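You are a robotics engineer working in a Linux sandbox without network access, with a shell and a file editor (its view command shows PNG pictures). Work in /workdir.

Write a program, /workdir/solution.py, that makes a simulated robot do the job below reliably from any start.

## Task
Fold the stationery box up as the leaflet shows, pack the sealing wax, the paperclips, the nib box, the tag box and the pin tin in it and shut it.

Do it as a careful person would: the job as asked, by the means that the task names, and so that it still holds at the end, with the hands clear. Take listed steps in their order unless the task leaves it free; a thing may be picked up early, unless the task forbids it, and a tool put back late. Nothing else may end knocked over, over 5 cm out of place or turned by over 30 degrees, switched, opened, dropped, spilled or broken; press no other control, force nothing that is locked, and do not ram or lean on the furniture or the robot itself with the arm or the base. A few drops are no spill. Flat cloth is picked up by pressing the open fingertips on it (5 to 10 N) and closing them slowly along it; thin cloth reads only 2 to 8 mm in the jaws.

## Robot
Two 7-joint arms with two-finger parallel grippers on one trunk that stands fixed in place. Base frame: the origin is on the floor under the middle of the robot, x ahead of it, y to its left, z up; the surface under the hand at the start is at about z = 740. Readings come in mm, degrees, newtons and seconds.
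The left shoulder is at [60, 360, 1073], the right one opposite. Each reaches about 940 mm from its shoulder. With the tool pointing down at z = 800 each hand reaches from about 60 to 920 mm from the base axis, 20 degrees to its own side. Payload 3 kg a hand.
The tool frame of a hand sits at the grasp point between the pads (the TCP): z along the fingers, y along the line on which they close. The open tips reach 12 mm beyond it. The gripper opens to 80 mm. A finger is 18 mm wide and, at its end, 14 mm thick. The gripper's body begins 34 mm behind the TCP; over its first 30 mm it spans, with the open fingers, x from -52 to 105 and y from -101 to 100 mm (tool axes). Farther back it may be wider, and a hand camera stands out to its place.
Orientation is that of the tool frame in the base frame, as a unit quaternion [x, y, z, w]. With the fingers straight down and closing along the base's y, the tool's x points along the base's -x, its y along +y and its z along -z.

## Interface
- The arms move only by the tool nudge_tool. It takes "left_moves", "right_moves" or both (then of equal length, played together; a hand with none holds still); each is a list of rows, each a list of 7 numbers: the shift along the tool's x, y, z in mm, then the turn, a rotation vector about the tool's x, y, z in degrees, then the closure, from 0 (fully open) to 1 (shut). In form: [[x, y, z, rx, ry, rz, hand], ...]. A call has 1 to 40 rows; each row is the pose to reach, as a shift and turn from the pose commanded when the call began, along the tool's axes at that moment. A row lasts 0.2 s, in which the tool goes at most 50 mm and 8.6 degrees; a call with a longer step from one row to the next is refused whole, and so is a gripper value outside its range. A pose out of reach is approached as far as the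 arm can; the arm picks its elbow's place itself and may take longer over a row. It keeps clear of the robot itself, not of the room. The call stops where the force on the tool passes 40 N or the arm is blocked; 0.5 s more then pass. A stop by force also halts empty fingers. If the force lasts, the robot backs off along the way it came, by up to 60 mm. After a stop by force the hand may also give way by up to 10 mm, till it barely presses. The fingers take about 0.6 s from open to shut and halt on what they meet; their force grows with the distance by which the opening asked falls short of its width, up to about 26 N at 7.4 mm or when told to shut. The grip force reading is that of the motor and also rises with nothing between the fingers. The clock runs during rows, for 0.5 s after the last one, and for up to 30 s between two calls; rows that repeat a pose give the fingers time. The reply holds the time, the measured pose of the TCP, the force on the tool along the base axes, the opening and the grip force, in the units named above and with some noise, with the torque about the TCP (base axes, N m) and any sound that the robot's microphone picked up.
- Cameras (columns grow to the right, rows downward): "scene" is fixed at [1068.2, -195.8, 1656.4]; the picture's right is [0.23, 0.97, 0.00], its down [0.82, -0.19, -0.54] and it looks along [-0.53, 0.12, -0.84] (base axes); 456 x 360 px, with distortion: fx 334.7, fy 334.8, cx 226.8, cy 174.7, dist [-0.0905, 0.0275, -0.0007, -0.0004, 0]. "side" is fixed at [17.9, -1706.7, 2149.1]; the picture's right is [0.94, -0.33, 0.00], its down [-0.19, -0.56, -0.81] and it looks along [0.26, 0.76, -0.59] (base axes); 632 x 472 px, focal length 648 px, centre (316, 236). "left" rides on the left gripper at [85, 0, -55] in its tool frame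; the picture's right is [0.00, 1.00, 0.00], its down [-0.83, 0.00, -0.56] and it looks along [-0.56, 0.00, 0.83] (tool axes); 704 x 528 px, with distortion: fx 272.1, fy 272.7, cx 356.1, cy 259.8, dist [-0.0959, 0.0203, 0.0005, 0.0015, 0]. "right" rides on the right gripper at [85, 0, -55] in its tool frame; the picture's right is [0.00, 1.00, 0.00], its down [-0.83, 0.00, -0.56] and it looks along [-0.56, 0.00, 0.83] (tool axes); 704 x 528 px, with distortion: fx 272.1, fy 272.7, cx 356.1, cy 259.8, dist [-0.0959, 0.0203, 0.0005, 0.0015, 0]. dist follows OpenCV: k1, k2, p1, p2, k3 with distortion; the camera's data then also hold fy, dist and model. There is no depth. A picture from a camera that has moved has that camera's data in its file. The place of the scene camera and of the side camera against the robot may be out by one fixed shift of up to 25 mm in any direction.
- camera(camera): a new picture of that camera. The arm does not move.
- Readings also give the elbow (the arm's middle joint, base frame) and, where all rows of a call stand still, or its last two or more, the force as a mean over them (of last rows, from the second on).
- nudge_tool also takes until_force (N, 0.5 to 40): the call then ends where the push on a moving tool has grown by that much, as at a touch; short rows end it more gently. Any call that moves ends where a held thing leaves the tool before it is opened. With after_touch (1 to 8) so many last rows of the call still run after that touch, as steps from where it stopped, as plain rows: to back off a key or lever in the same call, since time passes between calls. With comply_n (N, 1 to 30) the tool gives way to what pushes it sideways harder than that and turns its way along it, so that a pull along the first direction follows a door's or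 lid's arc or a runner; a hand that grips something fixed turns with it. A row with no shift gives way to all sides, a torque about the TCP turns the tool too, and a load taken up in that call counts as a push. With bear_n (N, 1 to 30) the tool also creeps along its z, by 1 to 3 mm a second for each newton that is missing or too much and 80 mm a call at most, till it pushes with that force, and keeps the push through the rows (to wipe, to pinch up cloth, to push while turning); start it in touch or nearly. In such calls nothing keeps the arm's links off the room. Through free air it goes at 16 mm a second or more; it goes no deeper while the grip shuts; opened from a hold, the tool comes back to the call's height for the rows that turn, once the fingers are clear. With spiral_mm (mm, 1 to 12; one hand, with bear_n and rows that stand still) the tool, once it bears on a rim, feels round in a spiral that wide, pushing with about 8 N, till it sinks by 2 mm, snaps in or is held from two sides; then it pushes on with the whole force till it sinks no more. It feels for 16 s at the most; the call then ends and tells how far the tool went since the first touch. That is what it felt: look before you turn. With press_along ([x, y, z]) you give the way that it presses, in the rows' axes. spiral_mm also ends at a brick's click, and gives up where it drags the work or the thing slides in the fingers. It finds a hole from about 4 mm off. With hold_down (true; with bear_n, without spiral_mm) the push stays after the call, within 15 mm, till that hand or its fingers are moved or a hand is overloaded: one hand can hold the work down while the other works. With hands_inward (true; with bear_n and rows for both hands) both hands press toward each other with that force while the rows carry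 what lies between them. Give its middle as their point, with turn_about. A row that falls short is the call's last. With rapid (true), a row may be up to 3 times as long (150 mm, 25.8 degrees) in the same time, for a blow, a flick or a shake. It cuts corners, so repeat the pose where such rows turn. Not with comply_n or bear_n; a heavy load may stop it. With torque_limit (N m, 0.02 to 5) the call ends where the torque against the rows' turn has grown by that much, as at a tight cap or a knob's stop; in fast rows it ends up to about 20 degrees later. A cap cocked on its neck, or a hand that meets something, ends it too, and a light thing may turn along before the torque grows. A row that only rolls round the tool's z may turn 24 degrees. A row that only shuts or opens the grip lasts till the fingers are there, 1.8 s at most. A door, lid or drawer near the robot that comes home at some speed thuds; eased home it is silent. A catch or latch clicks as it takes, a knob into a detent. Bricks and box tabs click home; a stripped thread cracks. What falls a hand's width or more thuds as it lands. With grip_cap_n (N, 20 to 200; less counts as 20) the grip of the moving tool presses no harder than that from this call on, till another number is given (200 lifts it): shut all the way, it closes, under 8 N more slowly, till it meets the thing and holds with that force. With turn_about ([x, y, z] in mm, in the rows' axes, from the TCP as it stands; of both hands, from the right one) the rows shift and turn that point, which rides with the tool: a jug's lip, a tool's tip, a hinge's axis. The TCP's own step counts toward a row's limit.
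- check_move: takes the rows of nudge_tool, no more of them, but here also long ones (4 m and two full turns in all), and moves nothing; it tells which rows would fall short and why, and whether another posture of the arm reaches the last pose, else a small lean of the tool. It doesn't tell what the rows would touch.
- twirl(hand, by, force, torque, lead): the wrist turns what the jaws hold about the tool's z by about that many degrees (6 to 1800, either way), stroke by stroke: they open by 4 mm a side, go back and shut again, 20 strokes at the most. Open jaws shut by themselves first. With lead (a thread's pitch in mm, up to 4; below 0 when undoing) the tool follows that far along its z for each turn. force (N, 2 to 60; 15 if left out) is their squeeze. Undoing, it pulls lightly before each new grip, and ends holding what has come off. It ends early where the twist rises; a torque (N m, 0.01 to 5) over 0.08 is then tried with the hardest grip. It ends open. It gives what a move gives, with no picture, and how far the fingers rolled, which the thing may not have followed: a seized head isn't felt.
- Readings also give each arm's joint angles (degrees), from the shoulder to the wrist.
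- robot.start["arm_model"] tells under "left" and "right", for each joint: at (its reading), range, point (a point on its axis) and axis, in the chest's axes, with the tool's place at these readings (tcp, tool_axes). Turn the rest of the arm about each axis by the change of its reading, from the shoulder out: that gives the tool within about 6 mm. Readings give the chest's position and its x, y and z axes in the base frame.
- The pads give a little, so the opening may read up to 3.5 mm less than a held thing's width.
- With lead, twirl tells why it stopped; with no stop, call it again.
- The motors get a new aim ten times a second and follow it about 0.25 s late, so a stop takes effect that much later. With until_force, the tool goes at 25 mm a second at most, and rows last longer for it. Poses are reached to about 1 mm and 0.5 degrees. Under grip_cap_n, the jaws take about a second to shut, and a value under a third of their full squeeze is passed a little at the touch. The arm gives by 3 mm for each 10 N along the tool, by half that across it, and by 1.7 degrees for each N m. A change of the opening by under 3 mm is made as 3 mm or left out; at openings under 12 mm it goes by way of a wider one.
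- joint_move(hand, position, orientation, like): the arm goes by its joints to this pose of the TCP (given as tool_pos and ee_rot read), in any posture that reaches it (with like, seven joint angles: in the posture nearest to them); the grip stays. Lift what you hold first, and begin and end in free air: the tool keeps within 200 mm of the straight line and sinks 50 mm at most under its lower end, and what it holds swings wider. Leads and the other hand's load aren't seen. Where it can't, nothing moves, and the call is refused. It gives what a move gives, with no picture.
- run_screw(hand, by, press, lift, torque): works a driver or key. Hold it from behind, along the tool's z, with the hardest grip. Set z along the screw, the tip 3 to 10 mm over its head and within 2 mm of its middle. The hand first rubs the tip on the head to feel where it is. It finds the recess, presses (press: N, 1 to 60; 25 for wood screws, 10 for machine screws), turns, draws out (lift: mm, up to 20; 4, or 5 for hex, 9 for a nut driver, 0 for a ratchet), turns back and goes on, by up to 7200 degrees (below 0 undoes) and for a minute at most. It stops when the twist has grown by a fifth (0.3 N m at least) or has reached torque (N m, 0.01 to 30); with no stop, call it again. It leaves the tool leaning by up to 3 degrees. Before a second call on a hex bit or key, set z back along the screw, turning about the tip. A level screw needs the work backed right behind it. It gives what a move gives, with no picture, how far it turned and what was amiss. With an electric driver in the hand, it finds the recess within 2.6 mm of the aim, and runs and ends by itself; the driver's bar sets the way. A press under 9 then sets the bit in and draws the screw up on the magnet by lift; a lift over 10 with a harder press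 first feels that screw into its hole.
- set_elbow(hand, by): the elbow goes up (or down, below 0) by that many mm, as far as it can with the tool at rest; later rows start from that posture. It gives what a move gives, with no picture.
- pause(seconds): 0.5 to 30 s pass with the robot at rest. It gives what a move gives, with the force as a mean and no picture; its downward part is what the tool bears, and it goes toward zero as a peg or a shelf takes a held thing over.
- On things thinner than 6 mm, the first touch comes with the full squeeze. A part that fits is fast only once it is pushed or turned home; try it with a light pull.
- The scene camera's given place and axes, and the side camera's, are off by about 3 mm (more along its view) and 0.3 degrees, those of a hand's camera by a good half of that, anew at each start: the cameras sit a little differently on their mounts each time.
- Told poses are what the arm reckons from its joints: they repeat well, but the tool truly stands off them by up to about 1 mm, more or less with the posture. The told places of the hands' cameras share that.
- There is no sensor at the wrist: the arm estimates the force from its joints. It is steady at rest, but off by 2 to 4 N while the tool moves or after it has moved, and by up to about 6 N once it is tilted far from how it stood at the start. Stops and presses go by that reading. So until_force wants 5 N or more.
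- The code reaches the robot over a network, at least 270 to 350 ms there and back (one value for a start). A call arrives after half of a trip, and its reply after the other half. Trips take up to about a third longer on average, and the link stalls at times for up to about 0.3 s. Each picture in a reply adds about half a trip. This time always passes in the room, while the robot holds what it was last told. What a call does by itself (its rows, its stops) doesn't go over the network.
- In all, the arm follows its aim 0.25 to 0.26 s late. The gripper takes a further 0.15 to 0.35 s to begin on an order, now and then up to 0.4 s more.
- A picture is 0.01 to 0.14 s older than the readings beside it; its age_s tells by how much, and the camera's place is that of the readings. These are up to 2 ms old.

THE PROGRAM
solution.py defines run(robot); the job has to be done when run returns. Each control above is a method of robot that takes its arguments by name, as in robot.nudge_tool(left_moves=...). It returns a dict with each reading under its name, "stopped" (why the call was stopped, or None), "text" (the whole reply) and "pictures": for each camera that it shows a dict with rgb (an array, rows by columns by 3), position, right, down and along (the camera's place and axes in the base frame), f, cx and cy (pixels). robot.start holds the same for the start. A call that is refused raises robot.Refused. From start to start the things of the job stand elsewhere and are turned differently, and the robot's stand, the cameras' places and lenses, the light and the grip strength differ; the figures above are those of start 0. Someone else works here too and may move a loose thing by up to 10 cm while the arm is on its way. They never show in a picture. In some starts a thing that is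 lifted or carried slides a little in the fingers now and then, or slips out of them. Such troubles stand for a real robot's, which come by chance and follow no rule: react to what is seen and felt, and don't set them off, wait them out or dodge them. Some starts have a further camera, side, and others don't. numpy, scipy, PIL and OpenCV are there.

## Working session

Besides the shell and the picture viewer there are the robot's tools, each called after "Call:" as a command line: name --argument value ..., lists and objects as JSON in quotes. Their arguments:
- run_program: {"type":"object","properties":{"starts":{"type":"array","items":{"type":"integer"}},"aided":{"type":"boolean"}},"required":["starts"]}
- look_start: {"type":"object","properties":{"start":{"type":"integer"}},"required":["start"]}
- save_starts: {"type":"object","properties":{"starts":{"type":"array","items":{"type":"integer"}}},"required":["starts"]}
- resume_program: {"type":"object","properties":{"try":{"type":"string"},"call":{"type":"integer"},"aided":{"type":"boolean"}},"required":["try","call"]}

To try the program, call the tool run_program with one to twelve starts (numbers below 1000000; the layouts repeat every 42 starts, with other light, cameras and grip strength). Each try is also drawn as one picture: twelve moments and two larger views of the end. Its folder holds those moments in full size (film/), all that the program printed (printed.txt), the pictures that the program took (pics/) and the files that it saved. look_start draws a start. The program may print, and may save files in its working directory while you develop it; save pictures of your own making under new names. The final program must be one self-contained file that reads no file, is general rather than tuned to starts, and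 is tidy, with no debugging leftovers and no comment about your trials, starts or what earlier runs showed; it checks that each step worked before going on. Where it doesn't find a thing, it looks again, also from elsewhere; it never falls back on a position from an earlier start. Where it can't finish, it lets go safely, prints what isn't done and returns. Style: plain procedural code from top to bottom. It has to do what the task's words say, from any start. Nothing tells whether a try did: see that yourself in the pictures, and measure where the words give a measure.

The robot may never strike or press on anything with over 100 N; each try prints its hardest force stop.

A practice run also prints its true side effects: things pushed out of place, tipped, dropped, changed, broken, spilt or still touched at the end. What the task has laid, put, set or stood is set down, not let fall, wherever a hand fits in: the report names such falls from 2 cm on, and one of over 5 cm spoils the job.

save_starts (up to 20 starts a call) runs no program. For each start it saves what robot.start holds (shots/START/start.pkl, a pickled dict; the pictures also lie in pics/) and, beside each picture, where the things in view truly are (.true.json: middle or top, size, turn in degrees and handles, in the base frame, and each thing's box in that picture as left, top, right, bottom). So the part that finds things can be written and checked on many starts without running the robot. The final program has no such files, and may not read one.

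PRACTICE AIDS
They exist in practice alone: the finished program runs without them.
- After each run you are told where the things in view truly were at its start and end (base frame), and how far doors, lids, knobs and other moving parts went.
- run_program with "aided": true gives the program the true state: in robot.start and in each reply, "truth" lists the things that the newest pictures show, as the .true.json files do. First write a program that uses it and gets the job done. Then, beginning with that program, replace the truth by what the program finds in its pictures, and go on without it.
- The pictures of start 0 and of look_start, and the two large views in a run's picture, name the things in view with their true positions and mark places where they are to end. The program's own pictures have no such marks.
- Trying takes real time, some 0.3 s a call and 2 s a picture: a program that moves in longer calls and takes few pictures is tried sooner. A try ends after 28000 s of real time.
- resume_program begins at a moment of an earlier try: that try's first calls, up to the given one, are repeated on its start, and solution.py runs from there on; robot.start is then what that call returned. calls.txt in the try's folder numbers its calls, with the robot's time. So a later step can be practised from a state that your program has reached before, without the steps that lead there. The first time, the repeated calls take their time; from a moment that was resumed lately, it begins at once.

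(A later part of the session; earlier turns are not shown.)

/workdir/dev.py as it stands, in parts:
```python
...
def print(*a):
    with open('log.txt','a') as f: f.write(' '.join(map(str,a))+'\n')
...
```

View /workdir/packed_117.png

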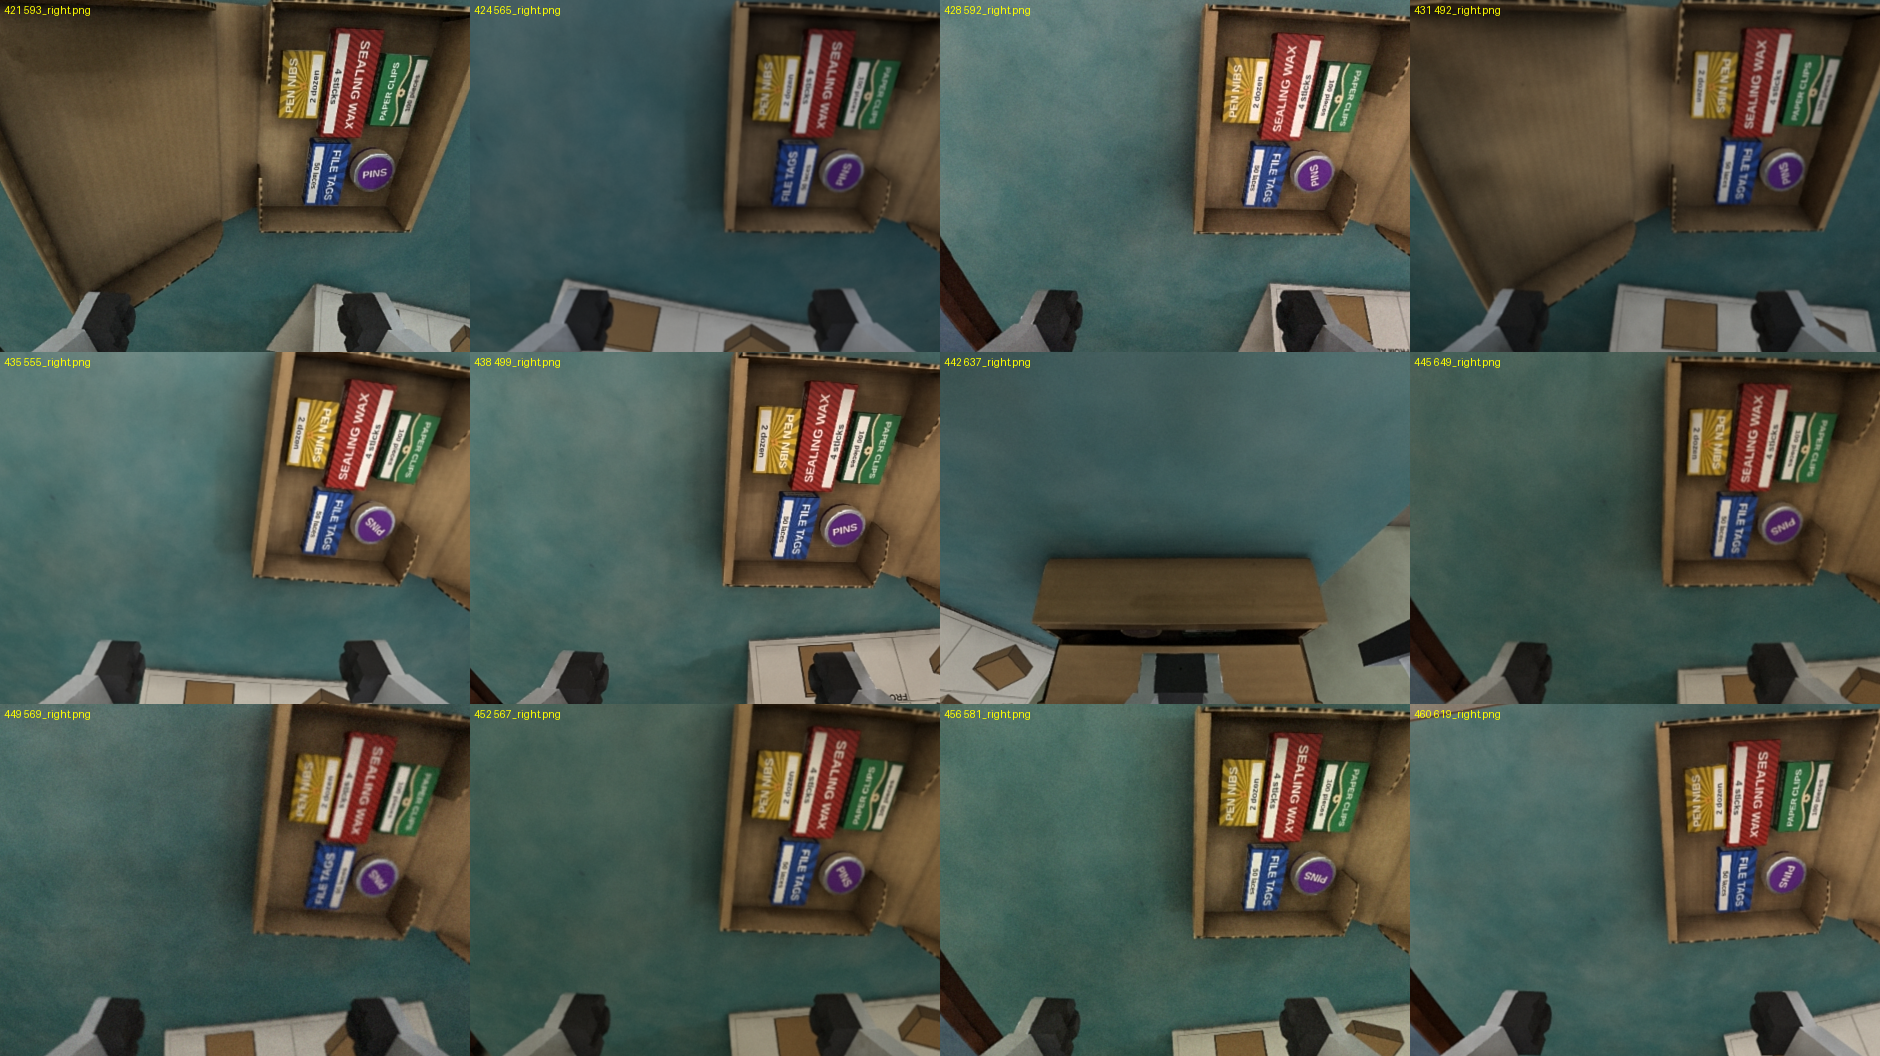

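View /workdir/runs/117_start442/film.png

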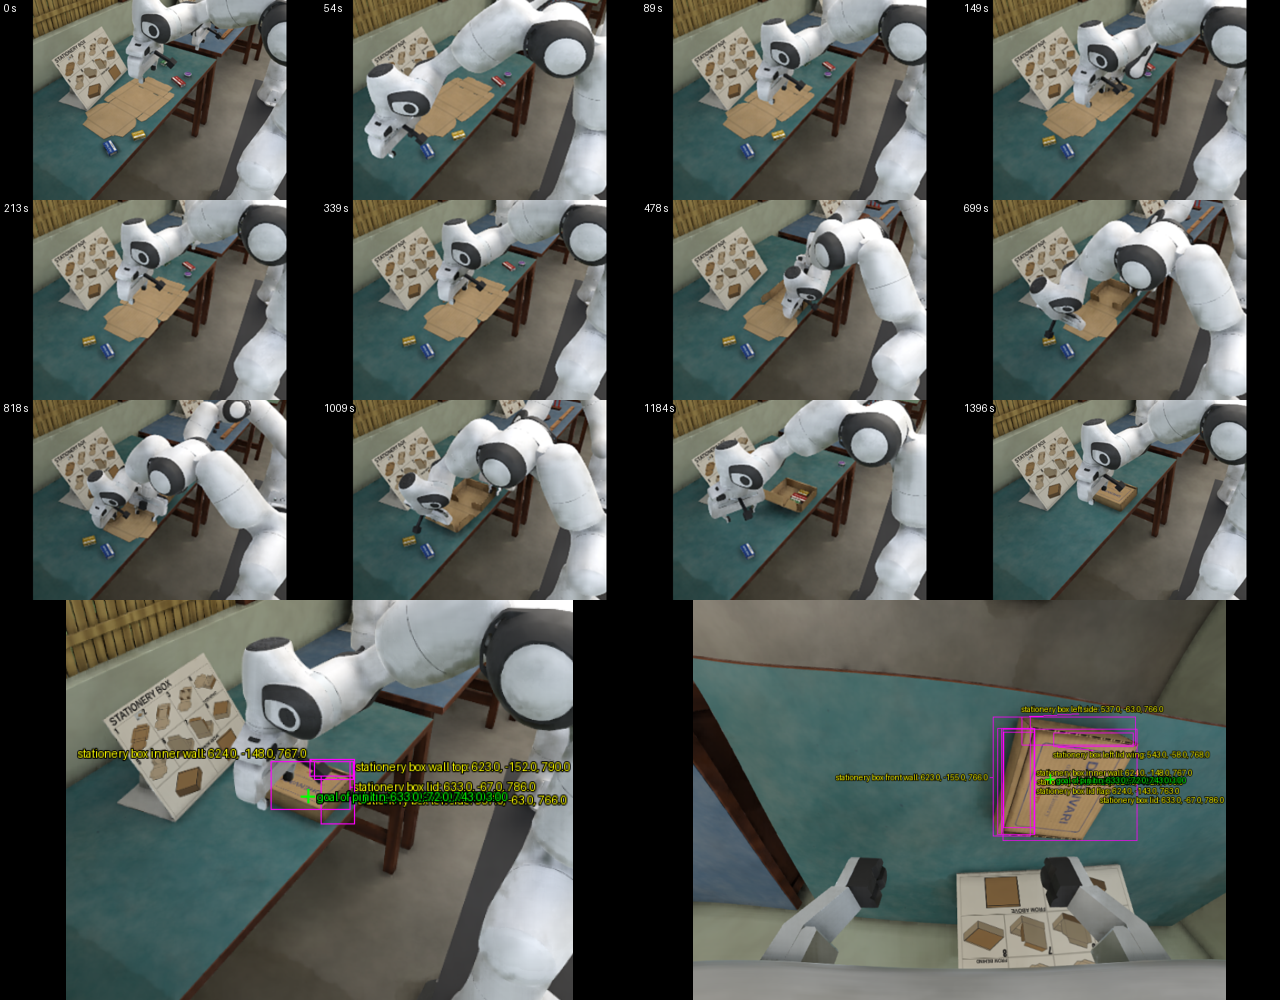

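View /workdir/runs/117_start460/film.png

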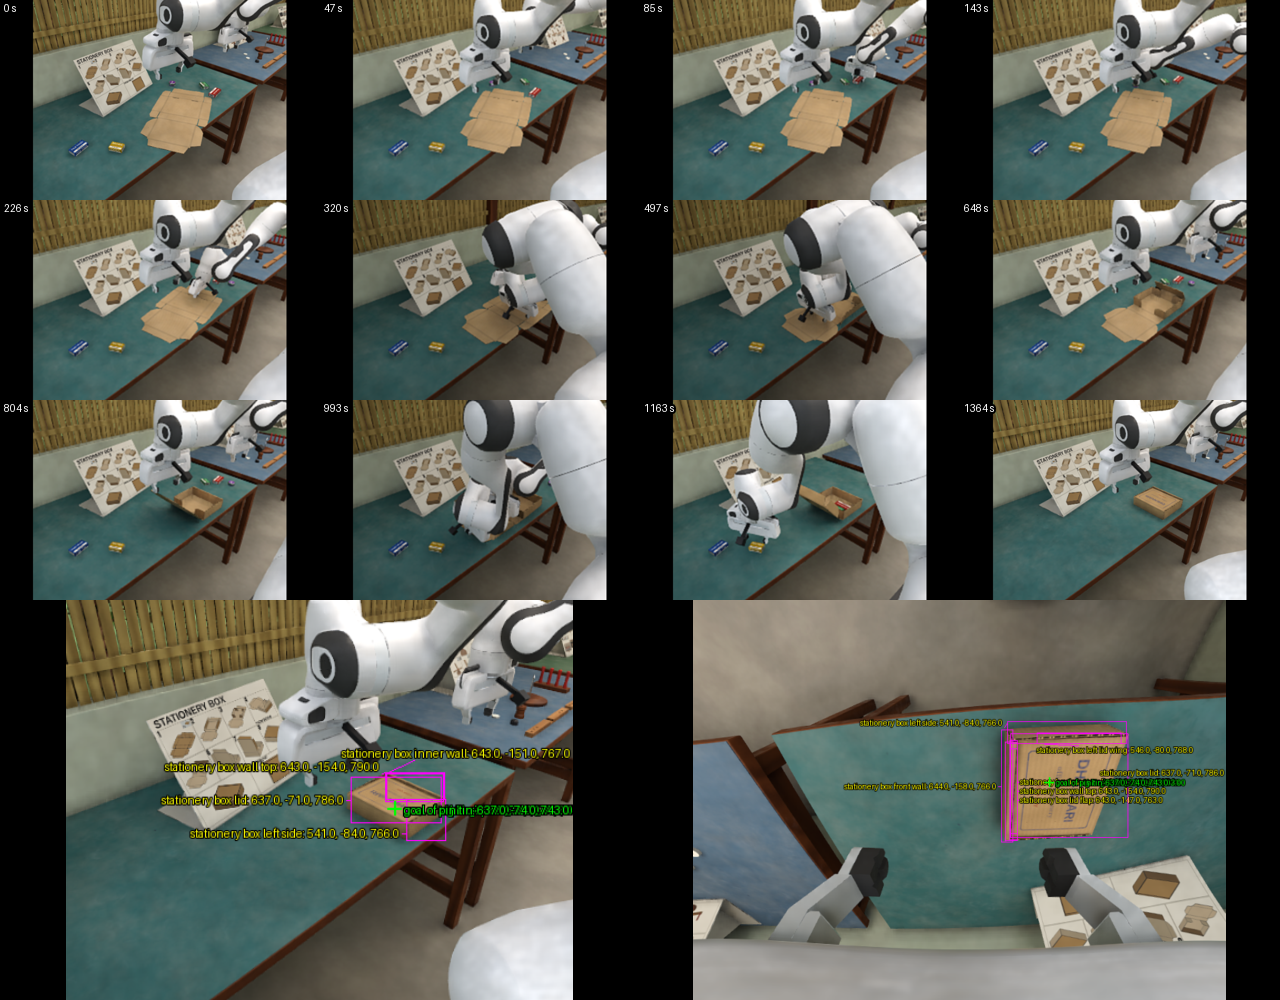

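```bash
cd /workdir && ls src; cat src/60_* 2>/dev/null | head -420
```

```text
10_model.py
20_vision.py
30_motion.py
40_things.py
45_blank.py
50_fold.py
60_pack.py
90_run.py

# ---------------------------------------------------- packing and shutting

# In the order of packing: the thing's axis along which it is gripped, how far beyond the middle
# of the box it goes, and its y in the front row and in the back row.
PLACES = {
    'sealing wax': (1, -38, (0, 4)),
    'paperclips': (0, -34, (-41, 45)),
    'nib box': (0, -36, (-43, 47)),
    'tag box': (1, 48, (-9, 11)),
    'pin tin': (1, 43, (-38, 42)),
}


def toward_lid(name):
    return in_box(frame_of(job.things[name])[0])[1]


def packing_plan():
    """The place for each thing. Things from behind the lid go in the front row."""
    rows = {}
    for pair in (('tag box', 'pin tin'), ('nib box', 'paperclips')):
        rows.update(zip(sorted(pair, key=toward_lid), (1, 0)))
    rows['sealing wax'] = rows['nib box']
    return {name: -x * near_side() + ys[rows[name]] * EY + (CARD + THINGS[name][2] / 2) * UP
            for name, (_, x, ys) in PLACES.items()}


def can_pack(hand, name):
    grip = best_grip(hand, name, PLACES[name][:1])
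    return is_level(name) and grip.room > job.least_room and grip.pose.axes[2, 2] < -0.999


def pack(hand, name, place):
    """Brings the thing in over the hand's own end of the box and sets it down on the floor."""
    own_end = EY if hand == hand_at(EY) else -EY
    camera = near_side() if name in ('sealing wax', 'tag box') else own_end
    axes = frame_of(job.box)[1] @ attitude(camera)
    obstacles = obstacles_to(name)
    pick(hand, name, PLACES[name][:1])
    start = job.aim[hand]
    load = (solids_of(name, job.things[name])[0] - start.position) @ start.axes @ axes.T
    positions = [in_base(job.box, place + vec(x, y, 0)) - load.mean(axis=0)
                 for x, y in product((0, -2, 2), (0, -2, 2, -4, 4))]
    end = Pose(max(positions, key=lambda at: min(room_between([at + load], obstacles), 3.5)), axes, 0)
    if abs(in_box(start.position)[:2]).max() > SIDE_X:
        gate = end._replace(position=in_base(job.box, place * EX + 145 * own_end))
        height = passing_height(start.position, gate.position)
        carry(hand, above(start, height), above(gate, height), above(end, 84))
    else:
        height = 50 if start.axes[:, 0] @ axes[:, 0] > 0.9 else 95
        carry(hand, above(start, height), above(end, height))
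    if lower(hand, end) > 15:
        raise Trouble(f'the {name} does not go down into its place')
    check_load(hand)
    let_go(hand)
    job.packed.add(name)


def is_packed(name, place):
    """Whether the thing was set down and lies at its place, clear of where wings and flap go."""
    corners = in_box(solids_of(name, job.things[name])[0])
    return (name in job.packed and is_level(name) and abs(corners.mean(axis=0) - place).max() < 7.5
            and abs(corners[:, 0]).max() < 89 and corners[:, 1].min() > -68)


def pack_things():
    plan = packing_plan()
    for _ in range(24):
        left = [name for name, place in plan.items() if not is_packed(name, place)]
        if not left:
            return
        inside = [name for name in left if abs(toward_lid(name)) < WALL_Y]
        name = max(inside, key=lambda name: job.things[name]['z']) if inside else left[0]
        hand = hand_at((toward_lid(name) - WALL_Y) * EY)
        handle(hand, name, room_for_folding(job.box), plan[name])
    raise Trouble(f'the {left[0]} is not in its place in the box')


def on_flap(lid, flap, radius):
    """The pose that pushes on the flap's outer face while the back wall stands upright."""
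    point = on_lid(90, lid, LID_LENGTH, 0) + turn(EX, 90 + lid + flap) @ vec(0, radius, -CARD / 2)
    return touching(point, attitude(-EY, -EY, 28), part=HEEL)


def shut_lid():
    """One hand brings the lid over and presses it shut; the other tucks the flap in."""
    hand, helper = hand_at(EY), hand_at(-EY)
    hover({helper: on_side_wall(), hand: behind_lid(14, 1, 160)})
    pinch(helper, on_side_wall())
    move(hand, behind_lid(*LID_WAY[3]))
    move(hand, *(behind_lid(*place) for place in LID_WAY[4:]), behind_lid(90, 40, 135), step=9)
    set_width(helper, 24)
    waiting = touching(vec(0, -150, 85), attitude(-EY, -EY, 28))
    clear = job.aim[helper].position - 35 * job.aim[helper].axes[:, 2]
    move(helper, job.aim[helper]._replace(position=clear), waiting, step=20)
    move(hand, behind_lid(90, 55, 125), behind_lid(90, 65, 108), behind_lid(90, 71, 95), step=5)
    look({'back': 90, 'lid': 70})
    move_both({hand: [behind_lid(90, 71, 95)], helper: [on_flap(71, 55, 28)]}, step=12)
    move(helper, on_flap(71, 90, 24), on_flap(71, 110, 24), step=3)
    unloaded = job.reply[hand + '_force'][2]
    move_both({hand: [behind_lid(90, lid, 95) for lid in range(72, 80)],
               helper: [on_flap(lid, 181 - lid, 24) for lid in range(72, 80)]}, step=4, rest=1)
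    if job.reply[hand + '_force'][2] - unloaded > 12:
        raise Trouble('the flap or a wing has landed on a wall')
    move(helper, touching(vec(0, -100, 66), attitude(-EY, -EY, 28)), step=5)
    move_both({hand: [behind_lid(90, lid, 95) for lid in (84, 88, 91, 94.5)]}, step=2.5)
    wait(SETTING_TIME)
    move(hand, raised(job.aim[hand], 20), step=4)


def shut_box():
    look_from_home()
    for _ in range(4):
        attempt(shut_lid)
        job.box.update(back=60, lid=30)
        go_home()
        wait(3)
        look({'back': 88, 'lid': 90})
        if job.box['back'] + job.box['lid'] > 172:
            return
    raise Trouble('the lid does not stay shut')
```

```bash
cd /workdir && awk '{ $1="";$2="";$3=""; print}' runs/117_start442/calls.txt | sort | uniq -c; tail -40 runs/117_start442/calls.txt | tr '\n' ';'; echo; ls runs/117_start442/pics/*.png | tail -12; cat packed_montage.py; cat src/30_motion.py
```

```text
    159    camera
      2    joint_move
    432    nudge_tool
     18    pause
572 1298.1 s nudge_tool;573 1300.1 s nudge_tool;574 1303.9 s nudge_tool;575 1308.3 s nudge_tool;576 1308.5 s camera;577 1309.0 s camera;578 1311.7 s nudge_tool;579 1314.3 s nudge_tool;580 1317.0 s nudge_tool;581 1318.8 s pause;582 1324.2 s nudge_tool;583 1325.1 s nudge_tool;584 1328.9 s pause;585 1329.2 s camera;586 1329.7 s camera;587 1334.5 s nudge_tool;588 1334.8 s camera;589 1335.3 s camera;590 1337.6 s nudge_tool;591 1339.3 s nudge_tool;592 1342.2 s nudge_tool;593 1343.8 s nudge_tool;594 1352.0 s nudge_tool;595 1354.4 s nudge_tool;596 1358.2 s nudge_tool;597 1362.6 s nudge_tool;598 1362.9 s camera;599 1363.4 s camera;600 1366.1 s nudge_tool;601 1368.7 s nudge_tool;602 1371.3 s nudge_tool;603 1373.3 s nudge_tool;604 1376.5 s nudge_tool;605 1382.8 s pause;606 1384.8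 s nudge_tool;607 1390.2 s nudge_tool;608 1391.2 s nudge_tool;609 1395.0 s pause;610 1395.2 s camera;611 1395.7 s camera;
runs/117_start442/pics/626_left.png
runs/117_start442/pics/627_right.png
runs/117_start442/pics/636_left.png
runs/117_start442/pics/637_right.png
runs/117_start442/pics/646_left.png
runs/117_start442/pics/647_right.png
runs/117_start442/pics/649_left.png
runs/117_start442/pics/650_right.png
runs/117_start442/pics/659_left.png
runs/117_start442/pics/660_right.png
runs/117_start442/pics/672_left.png
runs/117_start442/pics/673_right.png
import sys,glob,os
from PIL import Image,ImageDraw
run=sys.argv[1]
ds=sorted(glob.glob(f'runs/{run}_start*'))
W,H=470,352
out=Image.new('RGB',(W*4,H*((len(ds)+3)//4)))
for i,d in enumerate(ds):
    ps=sorted(glob.glob(d+'/pics/*.png'))
    im=Image.open(ps[-9]).convert('RGB').crop((117,40,587,392))
    ImageDraw.Draw(im).text((4,4),d.split('start')[1]+' '+os.path.basename(ps[-9]),fill='yellow')
    out.paste(im,(i%4*W,i//4*H))
out.save(f'packed_{run}.png')

# ------------------------------------------------------------------ motion

TIP = vec(0, 0, 12)
GRIP_FORCE = 25
HOME_POSTURE = vec(5, -4, 10, 133, 0, 51, 15)


def attitude(camera, toward=EX, lean=0):
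    """Tool axes with the fingers down and the camera on one side, the hand leaning over."""
    return turn(np.cross(UP, toward), lean) @ np.column_stack([camera, np.cross(camera, UP), -UP])


def corner(axes, direction, width=0):
    """The corner of the fingertips that lies farthest in a direction."""
    corners = [vec(x, y * (14 + width / 2), 12) for x in (-9, 9) for y in (-1, 1)]
    return max(corners, key=lambda point: direction @ axes @ point)


def touching(point, axes, width=0, part=TIP):
    """The pose that puts a part of the fingers at a point of the box frame."""
    origin, box_axes = frame_of(job.box)
    return Pose(origin + box_axes @ (point - axes @ part), box_axes @ axes, width)


def standing(point, axes, width):
    """The pose that stands the fingertips on the flat card around a point."""
    lowest = (axes @ (corner(axes, -UP, width) - TIP))[2]
    return touching(point + (CARD - lowest) * UP, axes, width)


def raised(pose, by):
    return pose._replace(position=pose.position + by * UP)


def above(pose, height):
    return raised(pose, max(0, TABLE + height - pose.position[2]))


def hand_at(end):
    """The hand on whose side an end of the box lies."""
    return 'left' if (frame_of(job.box)[1] @ end)[1] > 0 else 'right'


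def near_side():
    return -EX * np.sign(frame_of(job.box)[1][0, 0])


def measured(hand):
    return Pose(vec(*job.reply[hand + '_tool_pos']),
                Rotation.from_quat(job.reply[hand + '_ee_rot']).as_matrix(),
                job.reply[hand + '_grip_width'])


def sync(*hands):
    """Takes the measured poses as the commanded ones; the hands must be free of load."""
    for hand in hands:
        job.aim[hand] = measured(hand)._replace(width=job.aim[hand].width)


def poses_along(hand, path, step):
    """Poses about a step apart along the path. Quick moves ease into each of its poses.

    In a half turn the camera goes round the outside, as the wrist cannot turn it inward.
    """
    poses, start = [], job.aim[hand]
    for end in path:
        way = end.position - start.position
        twist = Rotation.from_matrix(end.axes @ start.axes.T).as_rotvec(degrees=True)
        halfway = turn(twist, 0.5) @ start.axes
        if np.linalg.norm(twist) > 120 and SIDE_OF[hand] * halfway[1, 0] < -0.5:
            twist -= 360 * unit(twist)
        count = int(max(np.linalg.norm(way) / step, np.linalg.norm(twist) / min(step, 8))) + 1
        paces = [1] * count
        if step >= 15 and np.linalg.norm(way) > 5:
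            paces[-1:] = 0.55, 0.27, 0.13, 0.05
        poses += [Pose(start.position + part * way, turn(twist, part) @ start.axes, end.width)
                  for part in np.cumsum(paces) / count]
        start = end
    return poses


def row_to(pose, start):
    shift = start.axes.T @ (pose.position - start.position)
    twist = Rotation.from_matrix(start.axes.T @ pose.axes).as_rotvec(degrees=True)
    return [float(value) for value in (*shift, *twist, max(1 - pose.width / 80, 0))]


def move_both(paths, step=44, rest=0, **options):
    """Moves the hands along their paths; returns whether a touch that was felt for ended it."""
    tracks = {hand: poses_along(hand, path, step) for hand, path in paths.items()}
    count = max(map(len, tracks.values())) + rest
    for first in range(0, count, 40):
        part = {hand: (poses + count * poses[-1:])[first:min(first + 40, count)]
                for hand, poses in tracks.items()}
        rows = {hand + '_moves': [row_to(pose, job.aim[hand]) for pose in poses]
                for hand, poses in part.items()}
        try:
            job.reply = job.robot.nudge_tool(**rows, **options)
        except job.robot.Refused as refusal:
            raise Trouble(refusal) from None
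        job.aim.update({hand: poses[-1] for hand, poses in part.items()})
        job.clicks += job.reply['text'].count('click')
        why = job.reply['stopped'] or ('out of reach' if 'out of reach' in job.reply['text'] else '')
        if why:
            sync(*SIDE_OF)
            if 'as much as was asked' in why:
                return True
            wait(1)
            raise (Slip if 'left the tool' in why else Trouble)(why)
    return False


def move(hand, *path, **options):
    return move_both({hand: path}, **options)


def squeeze(hand, pose, **options):
    """Moves a hand that has card in its fingers while the other hand holds the box down.

    Card that gives way ends the move and the other hand's push, so both are taken up again.
    """
    holding = job.aim[other(hand)]
    for _ in range(4):
        try:
            return move(hand, pose, **options)
        except Slip:
            move(other(hand), holding, step=1.5)
    raise Trouble('the fingers keep losing their hold')


def set_width(hand, width):
    """Opens or shuts the fingers, going on if springy card ends the call early."""
    for _ in range(3):
        try:
            move(hand, job.aim[hand]._replace(width=width), rest=3)
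            return measured(hand).width
        except Trouble:
            continue
    raise Trouble('the fingers are blocked')


def wait(seconds):
    job.reply = job.robot.pause(seconds=seconds)
    job.clicks += job.reply['text'].count('click')


def attempt(action, *arguments):
    """Does a step and tells whether it ran to its end."""
    try:
        action(*arguments)
    except Trouble as trouble:
        print(f'A step broke off: {trouble}.')
        return False
    return True


def press(hand, pose, force):
    """Sets the fingertips down gently and leaves them pressing with about that force."""
    move(hand, raised(pose, 4), step=30, rest=1)
    sync(hand)
    unloaded, depth = job.reply[hand + '_force'][2], force / 2.5
    for _ in range(3):
        move(hand, raised(pose, -depth), step=1.5, rest=1)
        missing = force - (job.reply[hand + '_force'][2] - unloaded)
        if abs(missing) < 3:
            break
        depth += np.clip(missing / 2.4, -4, 4)
    if abs(measured(hand).position[2] - pose.position[2]) > 4:
        raise Trouble('the fingers did not land on the card')


def lower(hand, pose):
    """Comes down to the pose, feeling for what is in the way; tells how far it stayed over it."""
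    move(hand, raised(pose, 5), step=5, until_force=11)
    move(hand, pose, step=2, until_force=11)
    return job.aim[hand].position[2] - pose.position[2]


def let_go(hand):
    set_width(hand, measured(hand).width + 7)
    move(hand, raised(job.aim[hand], 30), step=8)


def release(hand):
    """Lets go of the card, or sets a thing down on what lies under it, if the hand holds either."""
    if job.aim[hand].width == 0 and measured(hand).width > 1.5:
        if measured(hand).width > 14:
            lower(hand, raised(job.aim[hand], TABLE + 16 - job.aim[hand].position[2]))
        let_go(hand)


def other(hand):
    return 'left' if hand == 'right' else 'right'


def home_of(hand, clear_of=None):
    """A pose from which the camera overlooks the work, out of the way of the other hand's pose."""
    side = SIDE_OF[hand]
    out = max(230, side * clear_of.position[1] + 350) if clear_of else 230
    return Pose(vec(540, side * out, TABLE + 265), attitude(-EX), 80)


def over_the_box():
    return np.vstack(solids_of('box', job.box))[:, 2].max() - TABLE + 35


def passing_height(start, end):
    """A height at which the fingers, and a thing in them, pass over the box on this way."""
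    corners = np.vstack(solids_of('box', job.box))
    gaps = np.linalg.norm((corners[:, None] - np.linspace(start, end, 20))[..., :2], axis=2)
    return corners[gaps.min(axis=1) < 125, 2].max(initial=TABLE + 20) - TABLE + 35


def go_home():
    """Empties the hands and lifts them clear to their homes; a hand far out comes in last."""
    for hand in SIDE_OF:
        release(hand)
    for rise in (max(130, over_the_box()), 230, 265):
        high = {hand: above(job.aim[hand], rise) for hand in SIDE_OF}
        try:
            move_both({hand: [pose] if abs(pose.position[1]) > 300 else [pose, home_of(hand)]
                       for hand, pose in high.items()})
            move_both({hand: [home_of(hand)] for hand in SIDE_OF})
            break
        except Trouble:
            continue
    else:
        raise Trouble('the hands cannot get clear')
    for hand in SIDE_OF:
        if np.abs(job.reply[hand + '_joint angles'] - HOME_POSTURE).max() > 25:
            job.reply = job.robot.joint_move(
                hand=hand, position=home_of(hand).position.tolist(), like=HOME_POSTURE.tolist(),
                orientation=Rotation.from_matrix(home_of(hand).axes).as_quat().tolist())
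    sync(*SIDE_OF)


def hover(poses):
    """Brings the hands over their poses and makes sure that the box is still under them."""
    move_both({hand: [above(pose, 100)] for hand, pose in poses.items()})
    sync(*poses)
    before = frame_of(job.box)[0]
    look()
    if np.linalg.norm(frame_of(job.box)[0] - before) > 15:
        raise Trouble('the box has moved')
```

```bash
cd /workdir && cat src/50_fold.py
```

```text
# ----------------------------------------------------------------- folding

SETTING_TIME = 5.5
EDGE_HEIGHTS = 0, 0.4, -0.3, 0.8, 0
EDGE_PUSH = 11.5
HEEL, TOE = vec(-9, 0, 12), vec(9, 0, 12)

# A finger's way behind the rising lid: back wall's angle, lid's angle, distance along the lid.
LID_WAY = ((6, 0, 168), (6, 0, 145), (11, 1, 144), (20, 2, 142), (30, 8, 139), (45, 12, 135),
           (60, 15, 130), (75, 20, 130), (88, 24, 135))
# The same while the flap is still flat and lengthens the lid.
LONG_LID_WAY = ((5, 0, 208), (4.5, 0, 182), (11, 1, 179), (20, 2, 177), (30, 8, 175), (45, 12, 174),
                (60, 15, 174), (75, 20, 175), (88, 24, 177))


def feel_table(end, y):
    """Finds at what height a hand reads the table, as it has to meet the thin edge of the card."""
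    hand, axes = hand_at(end), attitude(end, near_side(), 15)
    pose = touching(y * EY, axes, part=corner(axes, -end - UP))
    hover({hand: pose})
    press(hand, pose, 6)
    job.level[hand] = np.clip(measured(hand).position[2] - pose.position[2], -1.5, 1.5)


def on_arc(hinge, out, axes, radius, angle):
    """The pose with the leading corner of the fingertips on an arc about a hinge.

    The arc starts on the table, but just over it on the near side, where the table's edge may lie.
    """
    cos, sin = cos_sin(angle)
    clearance = 0.5 if out @ near_side() > 0 else -0.3
    height = job.level[hand_at(hinge * EY)] + clearance + job.edge_height
    point = hinge + radius * (cos * out + sin * UP) + height * max(cos, 0) * UP
    return touching(point, axes, part=corner(axes, -out - UP))


def reach_edge(hand, hinge, out, axes, length):
    pose = on_arc(hinge, out, axes, length + 6, 0)
    move(hand, raised(pose, 8), step=20, rest=1)
    sync(hand)
    move(hand, pose, step=3, rest=1)


def lift_edge(hand, hinge, out, axes, length, angle):
    """Pushes a fingertip's corner into the edge of a flat panel and lifts the panel by it."""
    reach_edge(hand, hinge, out, axes, length)
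    unloaded, depth = vec(*job.reply[hand + '_force']), 6
    move(hand, on_arc(hinge - depth * out, out, axes, length, 0), step=2, rest=1)
    push = (job.reply[hand + '_force'] - unloaded) @ frame_of(job.box)[1] @ out
    depth += np.clip((EDGE_PUSH - push) / 1.6, 0, 6)
    move(hand, on_arc(hinge - depth * out, out, axes, length, 0), step=2, rest=1)
    move(hand, *(on_arc(hinge - np.interp(a, (34, 60), (depth, 4.5)) * out, out, axes, length, a)
                 for a in np.linspace(0, angle, angle // 5 + 2)), step=6, rest=1)
    move(hand, on_arc(hinge, out, axes, length + 12, angle), step=10)


def fold_up(panel, hand, hinge, out, axes, length, angle, stance):
    """Bends a flat panel up and over to the angle while the other hand holds the card down."""
    holder = other(hand)
    hover({holder: standing(*stance), hand: on_arc(hinge, out, axes, length + 6, 0)})
    press(holder, standing(*stance), 25)
    job.box.update({held: 0 for held in ('back', 'lid') if held in job.box})
    lift_edge(hand, hinge, out, axes, length, 34)
    look({panel: max(job.box.get(panel, 0), 10)})
    reach_edge(hand, hinge, out, axes, length)
    arc = [on_arc(hinge, out, axes, length - np.interp(a, (60, 110), (6, 8)), a)
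           for a in np.linspace(2, angle, angle // 6 + 1)]
    move(hand, arc[0], step=3)
    move(hand, *arc[1:], step=7)
    wait(SETTING_TIME)
    move(hand, *(on_arc(hinge, out, axes, length - 8, a) for a in (130, 110, 90)),
         on_arc(hinge, out, axes, length + 12, 35), step=14)


def fold_side(out):
    if out @ near_side() > 0:
        lean, stance = 22, (-25 * out + 70 * EY, attitude(-out), 80)
    else:
        lean, stance = 15, (-45 * out + 45 * EY, attitude(EY, EY, 20), 80)
    fold_up(panel_name('side', out), hand_at(-EY), SIDE_X * out - 66 * EY, out,
            attitude(near_side(), -EY, lean), SIDE_LENGTH, 158, stance)
    job.box.update({panel_name(kind, out): -19 for kind in ('front ear', 'back ear')})


def fold_wing(out):
    if out @ near_side() > 0:
        lean, stance = 22, (-20 * out + 116 * EY, attitude(-out), 80)
    else:
        lean, stance = 15, (-50 * out + 155 * EY, attitude(-EY, -EY, 20), 80)
    fold_up(panel_name('wing', out), hand_at(EY), WING_X * out + 254 * EY, out,
            attitude(near_side(), EY, lean), WING_LENGTH, 158, stance)


def fold_flap():
    """Leaves the flap short of square, so that it will press on the front wall and hold the lid."""
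    fold_up('flap', hand_at(EY), FLAP_Y * EY, EY, attitude(EY, near_side(), 15), FLAP_LENGTH, 134,
            (155 * EY, attitude(-EY, -EY, 12), 80))


def on_ear(out, end, angle):
    """The pose that pushes on the outer face of an ear standing at that angle."""
    axes = attitude(near_side(), unit(3 * out + 10 * end), 21)
    up, inward = (turn(np.cross(UP, out), 5) @ way for way in (UP, -out))
    cos, sin = cos_sin(angle)
    radius = np.interp(angle, (0, 89, 90, 140), (48, 44, 26, 30))
    point = (SIDE_X * out + EAR_Y * end + CARD / 2 * UP + 16 * up
             + radius * (sin * inward + cos * end) + CARD / 2 * (sin * end - cos * inward))
    return touching(point, axes, part=corner(axes, UP - end + (-out if angle < 90 else out)))


def fold_ears(kind, end):
    hand, holder = hand_at(end), hand_at(-end)
    stance = -155 * end, attitude(-end, -end, 15), 72
    hover({holder: standing(*stance), hand: on_ear(near_side(), end, -40)})
    press(holder, standing(*stance), 16)
    for out in (near_side(), -near_side()):
        path = [on_ear(out, end, angle) for angle in range(-40, 151, 10)]
        move(hand, above(path[0], 85), path[0])
        move(hand, *path, step=10)
        wait(SETTING_TIME)
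        move(hand, *path[-2:8:-2], raised(path[8], 55), step=14)


def on_inner_wall(front, bend, radius):
    """A point on the outer face of the inner wall, which is bent that far from the front wall."""
    def way(angle):
        return turn(-EX, angle) @ -EY

    return (-WALL_Y * EY + CARD / 2 * UP + WALL_LENGTH * way(front)
            + ROLL_WIDTH * way(front + min(88, bend - 12))
            + radius * way(front + bend) + CARD / 2 * way(front + bend - 90))


def square_sides(hand):
    """Pushes both sides upright again, so that the front wall can roll over their ears."""
    axes = attitude(-EY, -EY, 15)
    for out in (-near_side(), near_side()):
        outside, upright = (touching(x * out + vec(0, -62, 36), axes,
                                     part=corner(axes, -out) * vec(0, 1, 1)) for x in (118, 98))
        move(hand, above(outside, 95), outside)
        move(hand, upright, step=3, rest=3)
        move(hand, outside, above(outside, 95), step=14)


def raise_front_wall():
    """Lifts the inner wall's edge, then pushes the front wall up and the inner wall over the ears."""
    hand, holder = hand_at(-EY), hand_at(EY)
    stance = 50 * EY, attitude(EY, EY, 12), 80
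    edge = -131 * EY, -EY, attitude(-EY, near_side(), 16), 52.5
    hover({holder: standing(*stance), hand: on_arc(*edge, 0)})
    press(holder, standing(*stance), 23)
    square_sides(hand)
    move(hand, above(on_arc(*edge, 0), 80))
    lift_edge(hand, *edge, 60)
    look({'roll': 18})
    leaning = attitude(-EY, -EY, 22)
    move(hand, touching(vec(0, -192, 50), leaning, part=HEEL),
         touching(vec(0, -188, 12), leaning, part=HEEL))
    move(hand, *(touching(on_inner_wall(front, bend, radius), attitude(-EY, -EY, lean),
                          part=HEEL if bend < 100 else TOE)
                 for front, bend, radius, lean in (
                     (0, 25, 34, 22), (5, 42, 31, 22), (20, 48, 31, 22), (45, 48, 31, 22),
                     (70, 50, 32, 22), (82, 55, 33, 22), (84, 70, 36, 22), (84, 85, 40, 20),
                     (84, 96, 44, 15), (84, 110, 27, 10), (84, 125, 27, 10), (84, 140, 27, 10))),
         step=4)
    wait(2)
    axes = attitude(-EY, -EY, 10)
    move(hand, *(touching(on_inner_wall(80, bend, 30), axes, part=TOE) for bend in (130, 100, 60)),
         touching(vec(0, -70, 110), axes), step=10)


def pushing_inner_wall(front, bend, radius, width):
    """The pose with the inner finger on the inner wall and the other outside the front wall."""
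    axes = attitude(near_side())
    inner_finger = vec(0, axes[1, 1] * (width / 2 + 14 * (bend <= 92)), 12)
    return touching(on_inner_wall(front, bend, radius), axes, width, inner_finger)


def pushing_front_wall(y, z, lean, width):
    """The pose with the outer finger's pad at that place and the other over the inner wall."""
    axes = attitude(near_side(), -EY, lean)
    return touching(vec(0, y, z), axes, width, vec(0, -np.sign(axes[1, 1]) * width / 2, 12))


def way_astride():
    """The way that brings the fingers astride the front wall, with the inner wall rolled down.

    An inner wall that has been rolled before is too limp to take the front wall up with it.
    """
    if job.rolled:
        return [pushing_front_wall(*place) for place in (
            (-125, 28, 28, 80), (-106, 33, 28, 80), (-96, 39, 28, 80), (-86, 42, 28, 80),
            (-86, 42, 28, 46), (-86, 42, 0, 41), (-86, 31, 0, 38))]
    return [pushing_inner_wall(*place) for place in (
        (52, 60, 43, 60), (55, 85, 43, 60), (70, 88, 43, 60), (88, 92, 44, 60), (88, 110, 33, 55),
        (88, 130, 35, 45))]


def lock_inner_wall():
    """Straddles the front wall, squeezes the inner wall down and rocks it till its tabs click."""
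    hand, holder = hand_at(-EY), hand_at(EY)
    stance = 105 * EY, attitude(EY, EY, 15), 30
    start, *way = way_astride()
    hover({holder: standing(*stance), hand: above(start, 125)})
    press(holder, standing(*stance), 12)
    move(hand, start, step=15)
    try:
        for pose in (*way, pushing_inner_wall(88, 150, 38, 32)):
            squeeze(hand, pose, step=5, rest=1)
        job.rolled = True
        squeeze(hand, pushing_front_wall(-83, 16, 0, 22), step=3)
        squeeze(hand, pushing_front_wall(-75, 16, 0, 0), step=2, rest=8)
        for leans in ((10, -4), (12, -5), (14, -6), (16, -6), (16, -6)):
            for lean in leans:
                squeeze(hand, pushing_front_wall(-76, 16, lean, 0), step=1, rest=3)
            if job.clicks >= 2:
                return
        raise Trouble('the tabs did not click')
    finally:
        set_width(hand, 28 if job.clicks else 80)
        if not job.clicks:
            move(hand, pushing_front_wall(-108, max(in_box(job.aim[hand].position)[2], 30), 0, 80),
                 step=5)


def on_lid(back, lid, radius, inside=-CARD / 2):
    """A point that far along the lid and that far inside it, with its hinges at these angles."""
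    return (WALL_Y * EY + CARD / 2 * UP + turn(EX, back) @ (WALL_LENGTH * EY)
            + turn(EX, back + lid) @ vec(0, radius, inside))


def behind_lid(back, lid, radius):
    return touching(on_lid(back, lid, radius), attitude(EY, EY, 22), part=HEEL)


def on_side_wall(tilt=0, width=24):
    """The pose for holding the near side, with the box tipped that far over its front edge."""
    grip = turn(EX, tilt) @ vec(0, WALL_Y - 46, 33) - WALL_Y * EY
    return touching(SIDE_X * near_side() + grip, attitude(-EY, -EY, 30 + tilt), width)


def pinch(hand, pose):
    move(hand, raised(pose, 35), step=30)
    move(hand, pose, step=8)
    if not 1.5 < set_width(hand, 0) < 6:
        raise Trouble('the fingers missed the card')


def square_back_ears():
    """Bends the back ears in once more, as they jam the back wall if they reach over its crease."""
    hand, holder = hand_at(EY), hand_at(-EY)
    paths = [[touching(x * out + vec(0, y, 32), attitude(EY, EY, 22))
              for x, y in ((44, 104), (44, 62), (63, 52))] for out in (EX, -EX)]
    hover({holder: on_side_wall(), hand: paths[0][0]})
    pinch(holder, on_side_wall())
    for path in paths:
        move(hand, path[0], step=20)
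        move(hand, *path, step=5)
        wait(SETTING_TIME)
        move(hand, *path[::-1], step=10)
    set_width(holder, 24)


def raise_back_wall(places):
    """Tips the box forward so that a finger gets under the lid's end, and brings the lid up."""
    hand, holder = hand_at(EY), hand_at(-EY)
    outside, under, *way = (behind_lid(*place) for place in places)
    hover({holder: on_side_wall(), hand: above(outside, over_the_box())})
    pinch(holder, on_side_wall())
    end = on_lid(job.box.get('back', 0), job.box.get('lid', 0), places[1][2])
    tilt = np.clip(np.degrees((51 - end[2]) / (WALL_Y + end[1])), 0, 8)
    move(hand, outside)
    move(holder, on_side_wall(tilt, 0), step=1.5)
    move(hand, under, step=8)
    move_both({holder: [on_side_wall(0, 0)], hand: way[:1]}, step=2)
    move(hand, *way, step=8, rest=3)
    move(hand, *way[:0:-1], step=14)
    set_width(holder, 24)


def astride_back_wall(lean):
    """The pose with one finger on the floor of the box and the other over the lid."""
    axes = attitude(-near_side(), -EY, lean)
    return touching(vec(0, 62, CARD), axes, 80, corner(axes, -EY, 80) * vec(0, 1, 1))


def press_lid_back():
    hand = hand_at(-EY)
    hover({hand: astride_back_wall(30)})
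    move(hand, *(raised(astride_back_wall(lean), 4) for lean in (30, 20, 10)), step=15)
    press(hand, astride_back_wall(0), 23)
    wait(2 * SETTING_TIME)


def rest_lid_on_table():
    """Leans the lid back till it stays down: wings and flap need the table to be creased against."""
    for _ in range(4):
        make_room(room_for_folding(job.box))
        attempt(press_lid_back)
        look_from_home({'back': 20, 'lid': 5})
        if job.box['back'] + job.box['lid'] < 18:
            return
    raise Trouble('the lid does not rest on the table')


def fold(action, angles, *arguments):
    """Repeats a folding step till it runs to its end and the cameras find its panels at the angles.

    Each time the fingertip meets the card's edge at another height. Card cannot stay much beyond
    these angles, though a panel that is seen edge on may look so.
    """
    for height in EDGE_HEIGHTS:
        job.edge_height = height
        make_room(room_for_folding(job.box))
        smooth = attempt(action, *arguments)
        look_from_home(angles)
        job.box.update({panel: min(job.box[panel], angle + 4) for panel, angle in angles.items()})
        wrong = [panel for panel, angle in angles.items() if job.box[panel] < angle - 12]
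        if smooth and not wrong:
            return
    if wrong:
        raise Trouble(f"the {wrong[0].rstrip('+-')} panel does not stay folded")


def fold_box():
    far_then_near = -near_side(), near_side()
    for end, y in ((-EY, -195), (EY, 335)):
        fold(feel_table, {}, end, y)
    for out in far_then_near:
        fold(fold_side, {panel_name('side', out): 88}, out)
    for kind, end in (('front ear', -EY), ('back ear', EY)):
        fold(fold_ears, {kind + '+': 88, kind + '-': 88}, kind, end)
    fold(raise_front_wall, {'front': 51, 'roll': 55, 'inner': 17})
    fold(lock_inner_wall, {'front': 90, 'roll': 80, 'inner': 99})
    if not job.clicks:
        raise Trouble('the tabs do not click home')
    fold(square_back_ears, {'back ear+': 88, 'back ear-': 88})
    raised_lid, resting_lid = {'back': 40, 'lid': 8}, {'back': 2, 'lid': 3}
    fold(raise_back_wall, raised_lid, LONG_LID_WAY)
    rest_lid_on_table()
    for out in far_then_near:
        fold(fold_wing, {panel_name('wing', out): 91, **resting_lid}, out)
    fold(fold_flap, {'flap': 78, **resting_lid})
    fold(raise_back_wall, raised_lid, LID_WAY)
```

```bash
cd /workdir && python - <<'E'
for s in (442,460):
    L=[l.split() for l in open(f'runs/117_start{s}/calls.txt')]
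    for a,b in zip(L,L[1:]):
        if b[3]=='pause': print(s,b[0],b[1],round(float(b[1])-float(a[1]),1))
E
python - <<'E'
from PIL import Image
ps=['runs/117_start442/pics/636_left.png','runs/117_start442/pics/637_right.png','runs/117_start442/pics/646_left.png','runs/117_start442/pics/647_right.png','runs/117_start442/pics/659_left.png','runs/117_start442/pics/660_right.png']
out=Image.new('RGB',(704*2,528*3))
for i,p in enumerate(ps): out.paste(Image.open('/workdir/'+p).convert('RGB'),(i%2*704,i//2*528))
out.save('/workdir/v442.png')
E
```

```text
442 173 330.3 6.3
442 197 387.0 6.3
442 211 425.8 6.3
442 215 443.2 6.2
442 228 477.6 6.3
442 232 495.2 6.3
442 262 570.4 2.8
442 300 662.8 6.3
442 304 677.8 6.3
442 336 769.0 11.8
442 359 824.0 6.3
442 383 879.7 6.3
442 407 935.3 6.3
442 431 988.7 6.3
442 581 1318.8 1.8
442 584 1328.9 3.8
442 605 1382.8 6.3
442 609 1395.0 3.8
460 175 348.9 6.3
460 199 398.4 1.8
460 222 453.7 6.3
460 235 490.6 6.3
460 239 509.0 6.4
460 253 546.2 6.3
460 257 563.8 6.3
460 287 639.9 2.8
460 324 729.8 6.3
460 328 744.9 6.3
460 360 837.2 11.8
460 383 892.0 6.3
460 407 949.2 6.3
460 431 1005.0 6.3
460 583 1350.2 6.3
460 587 1362.4 3.8
```

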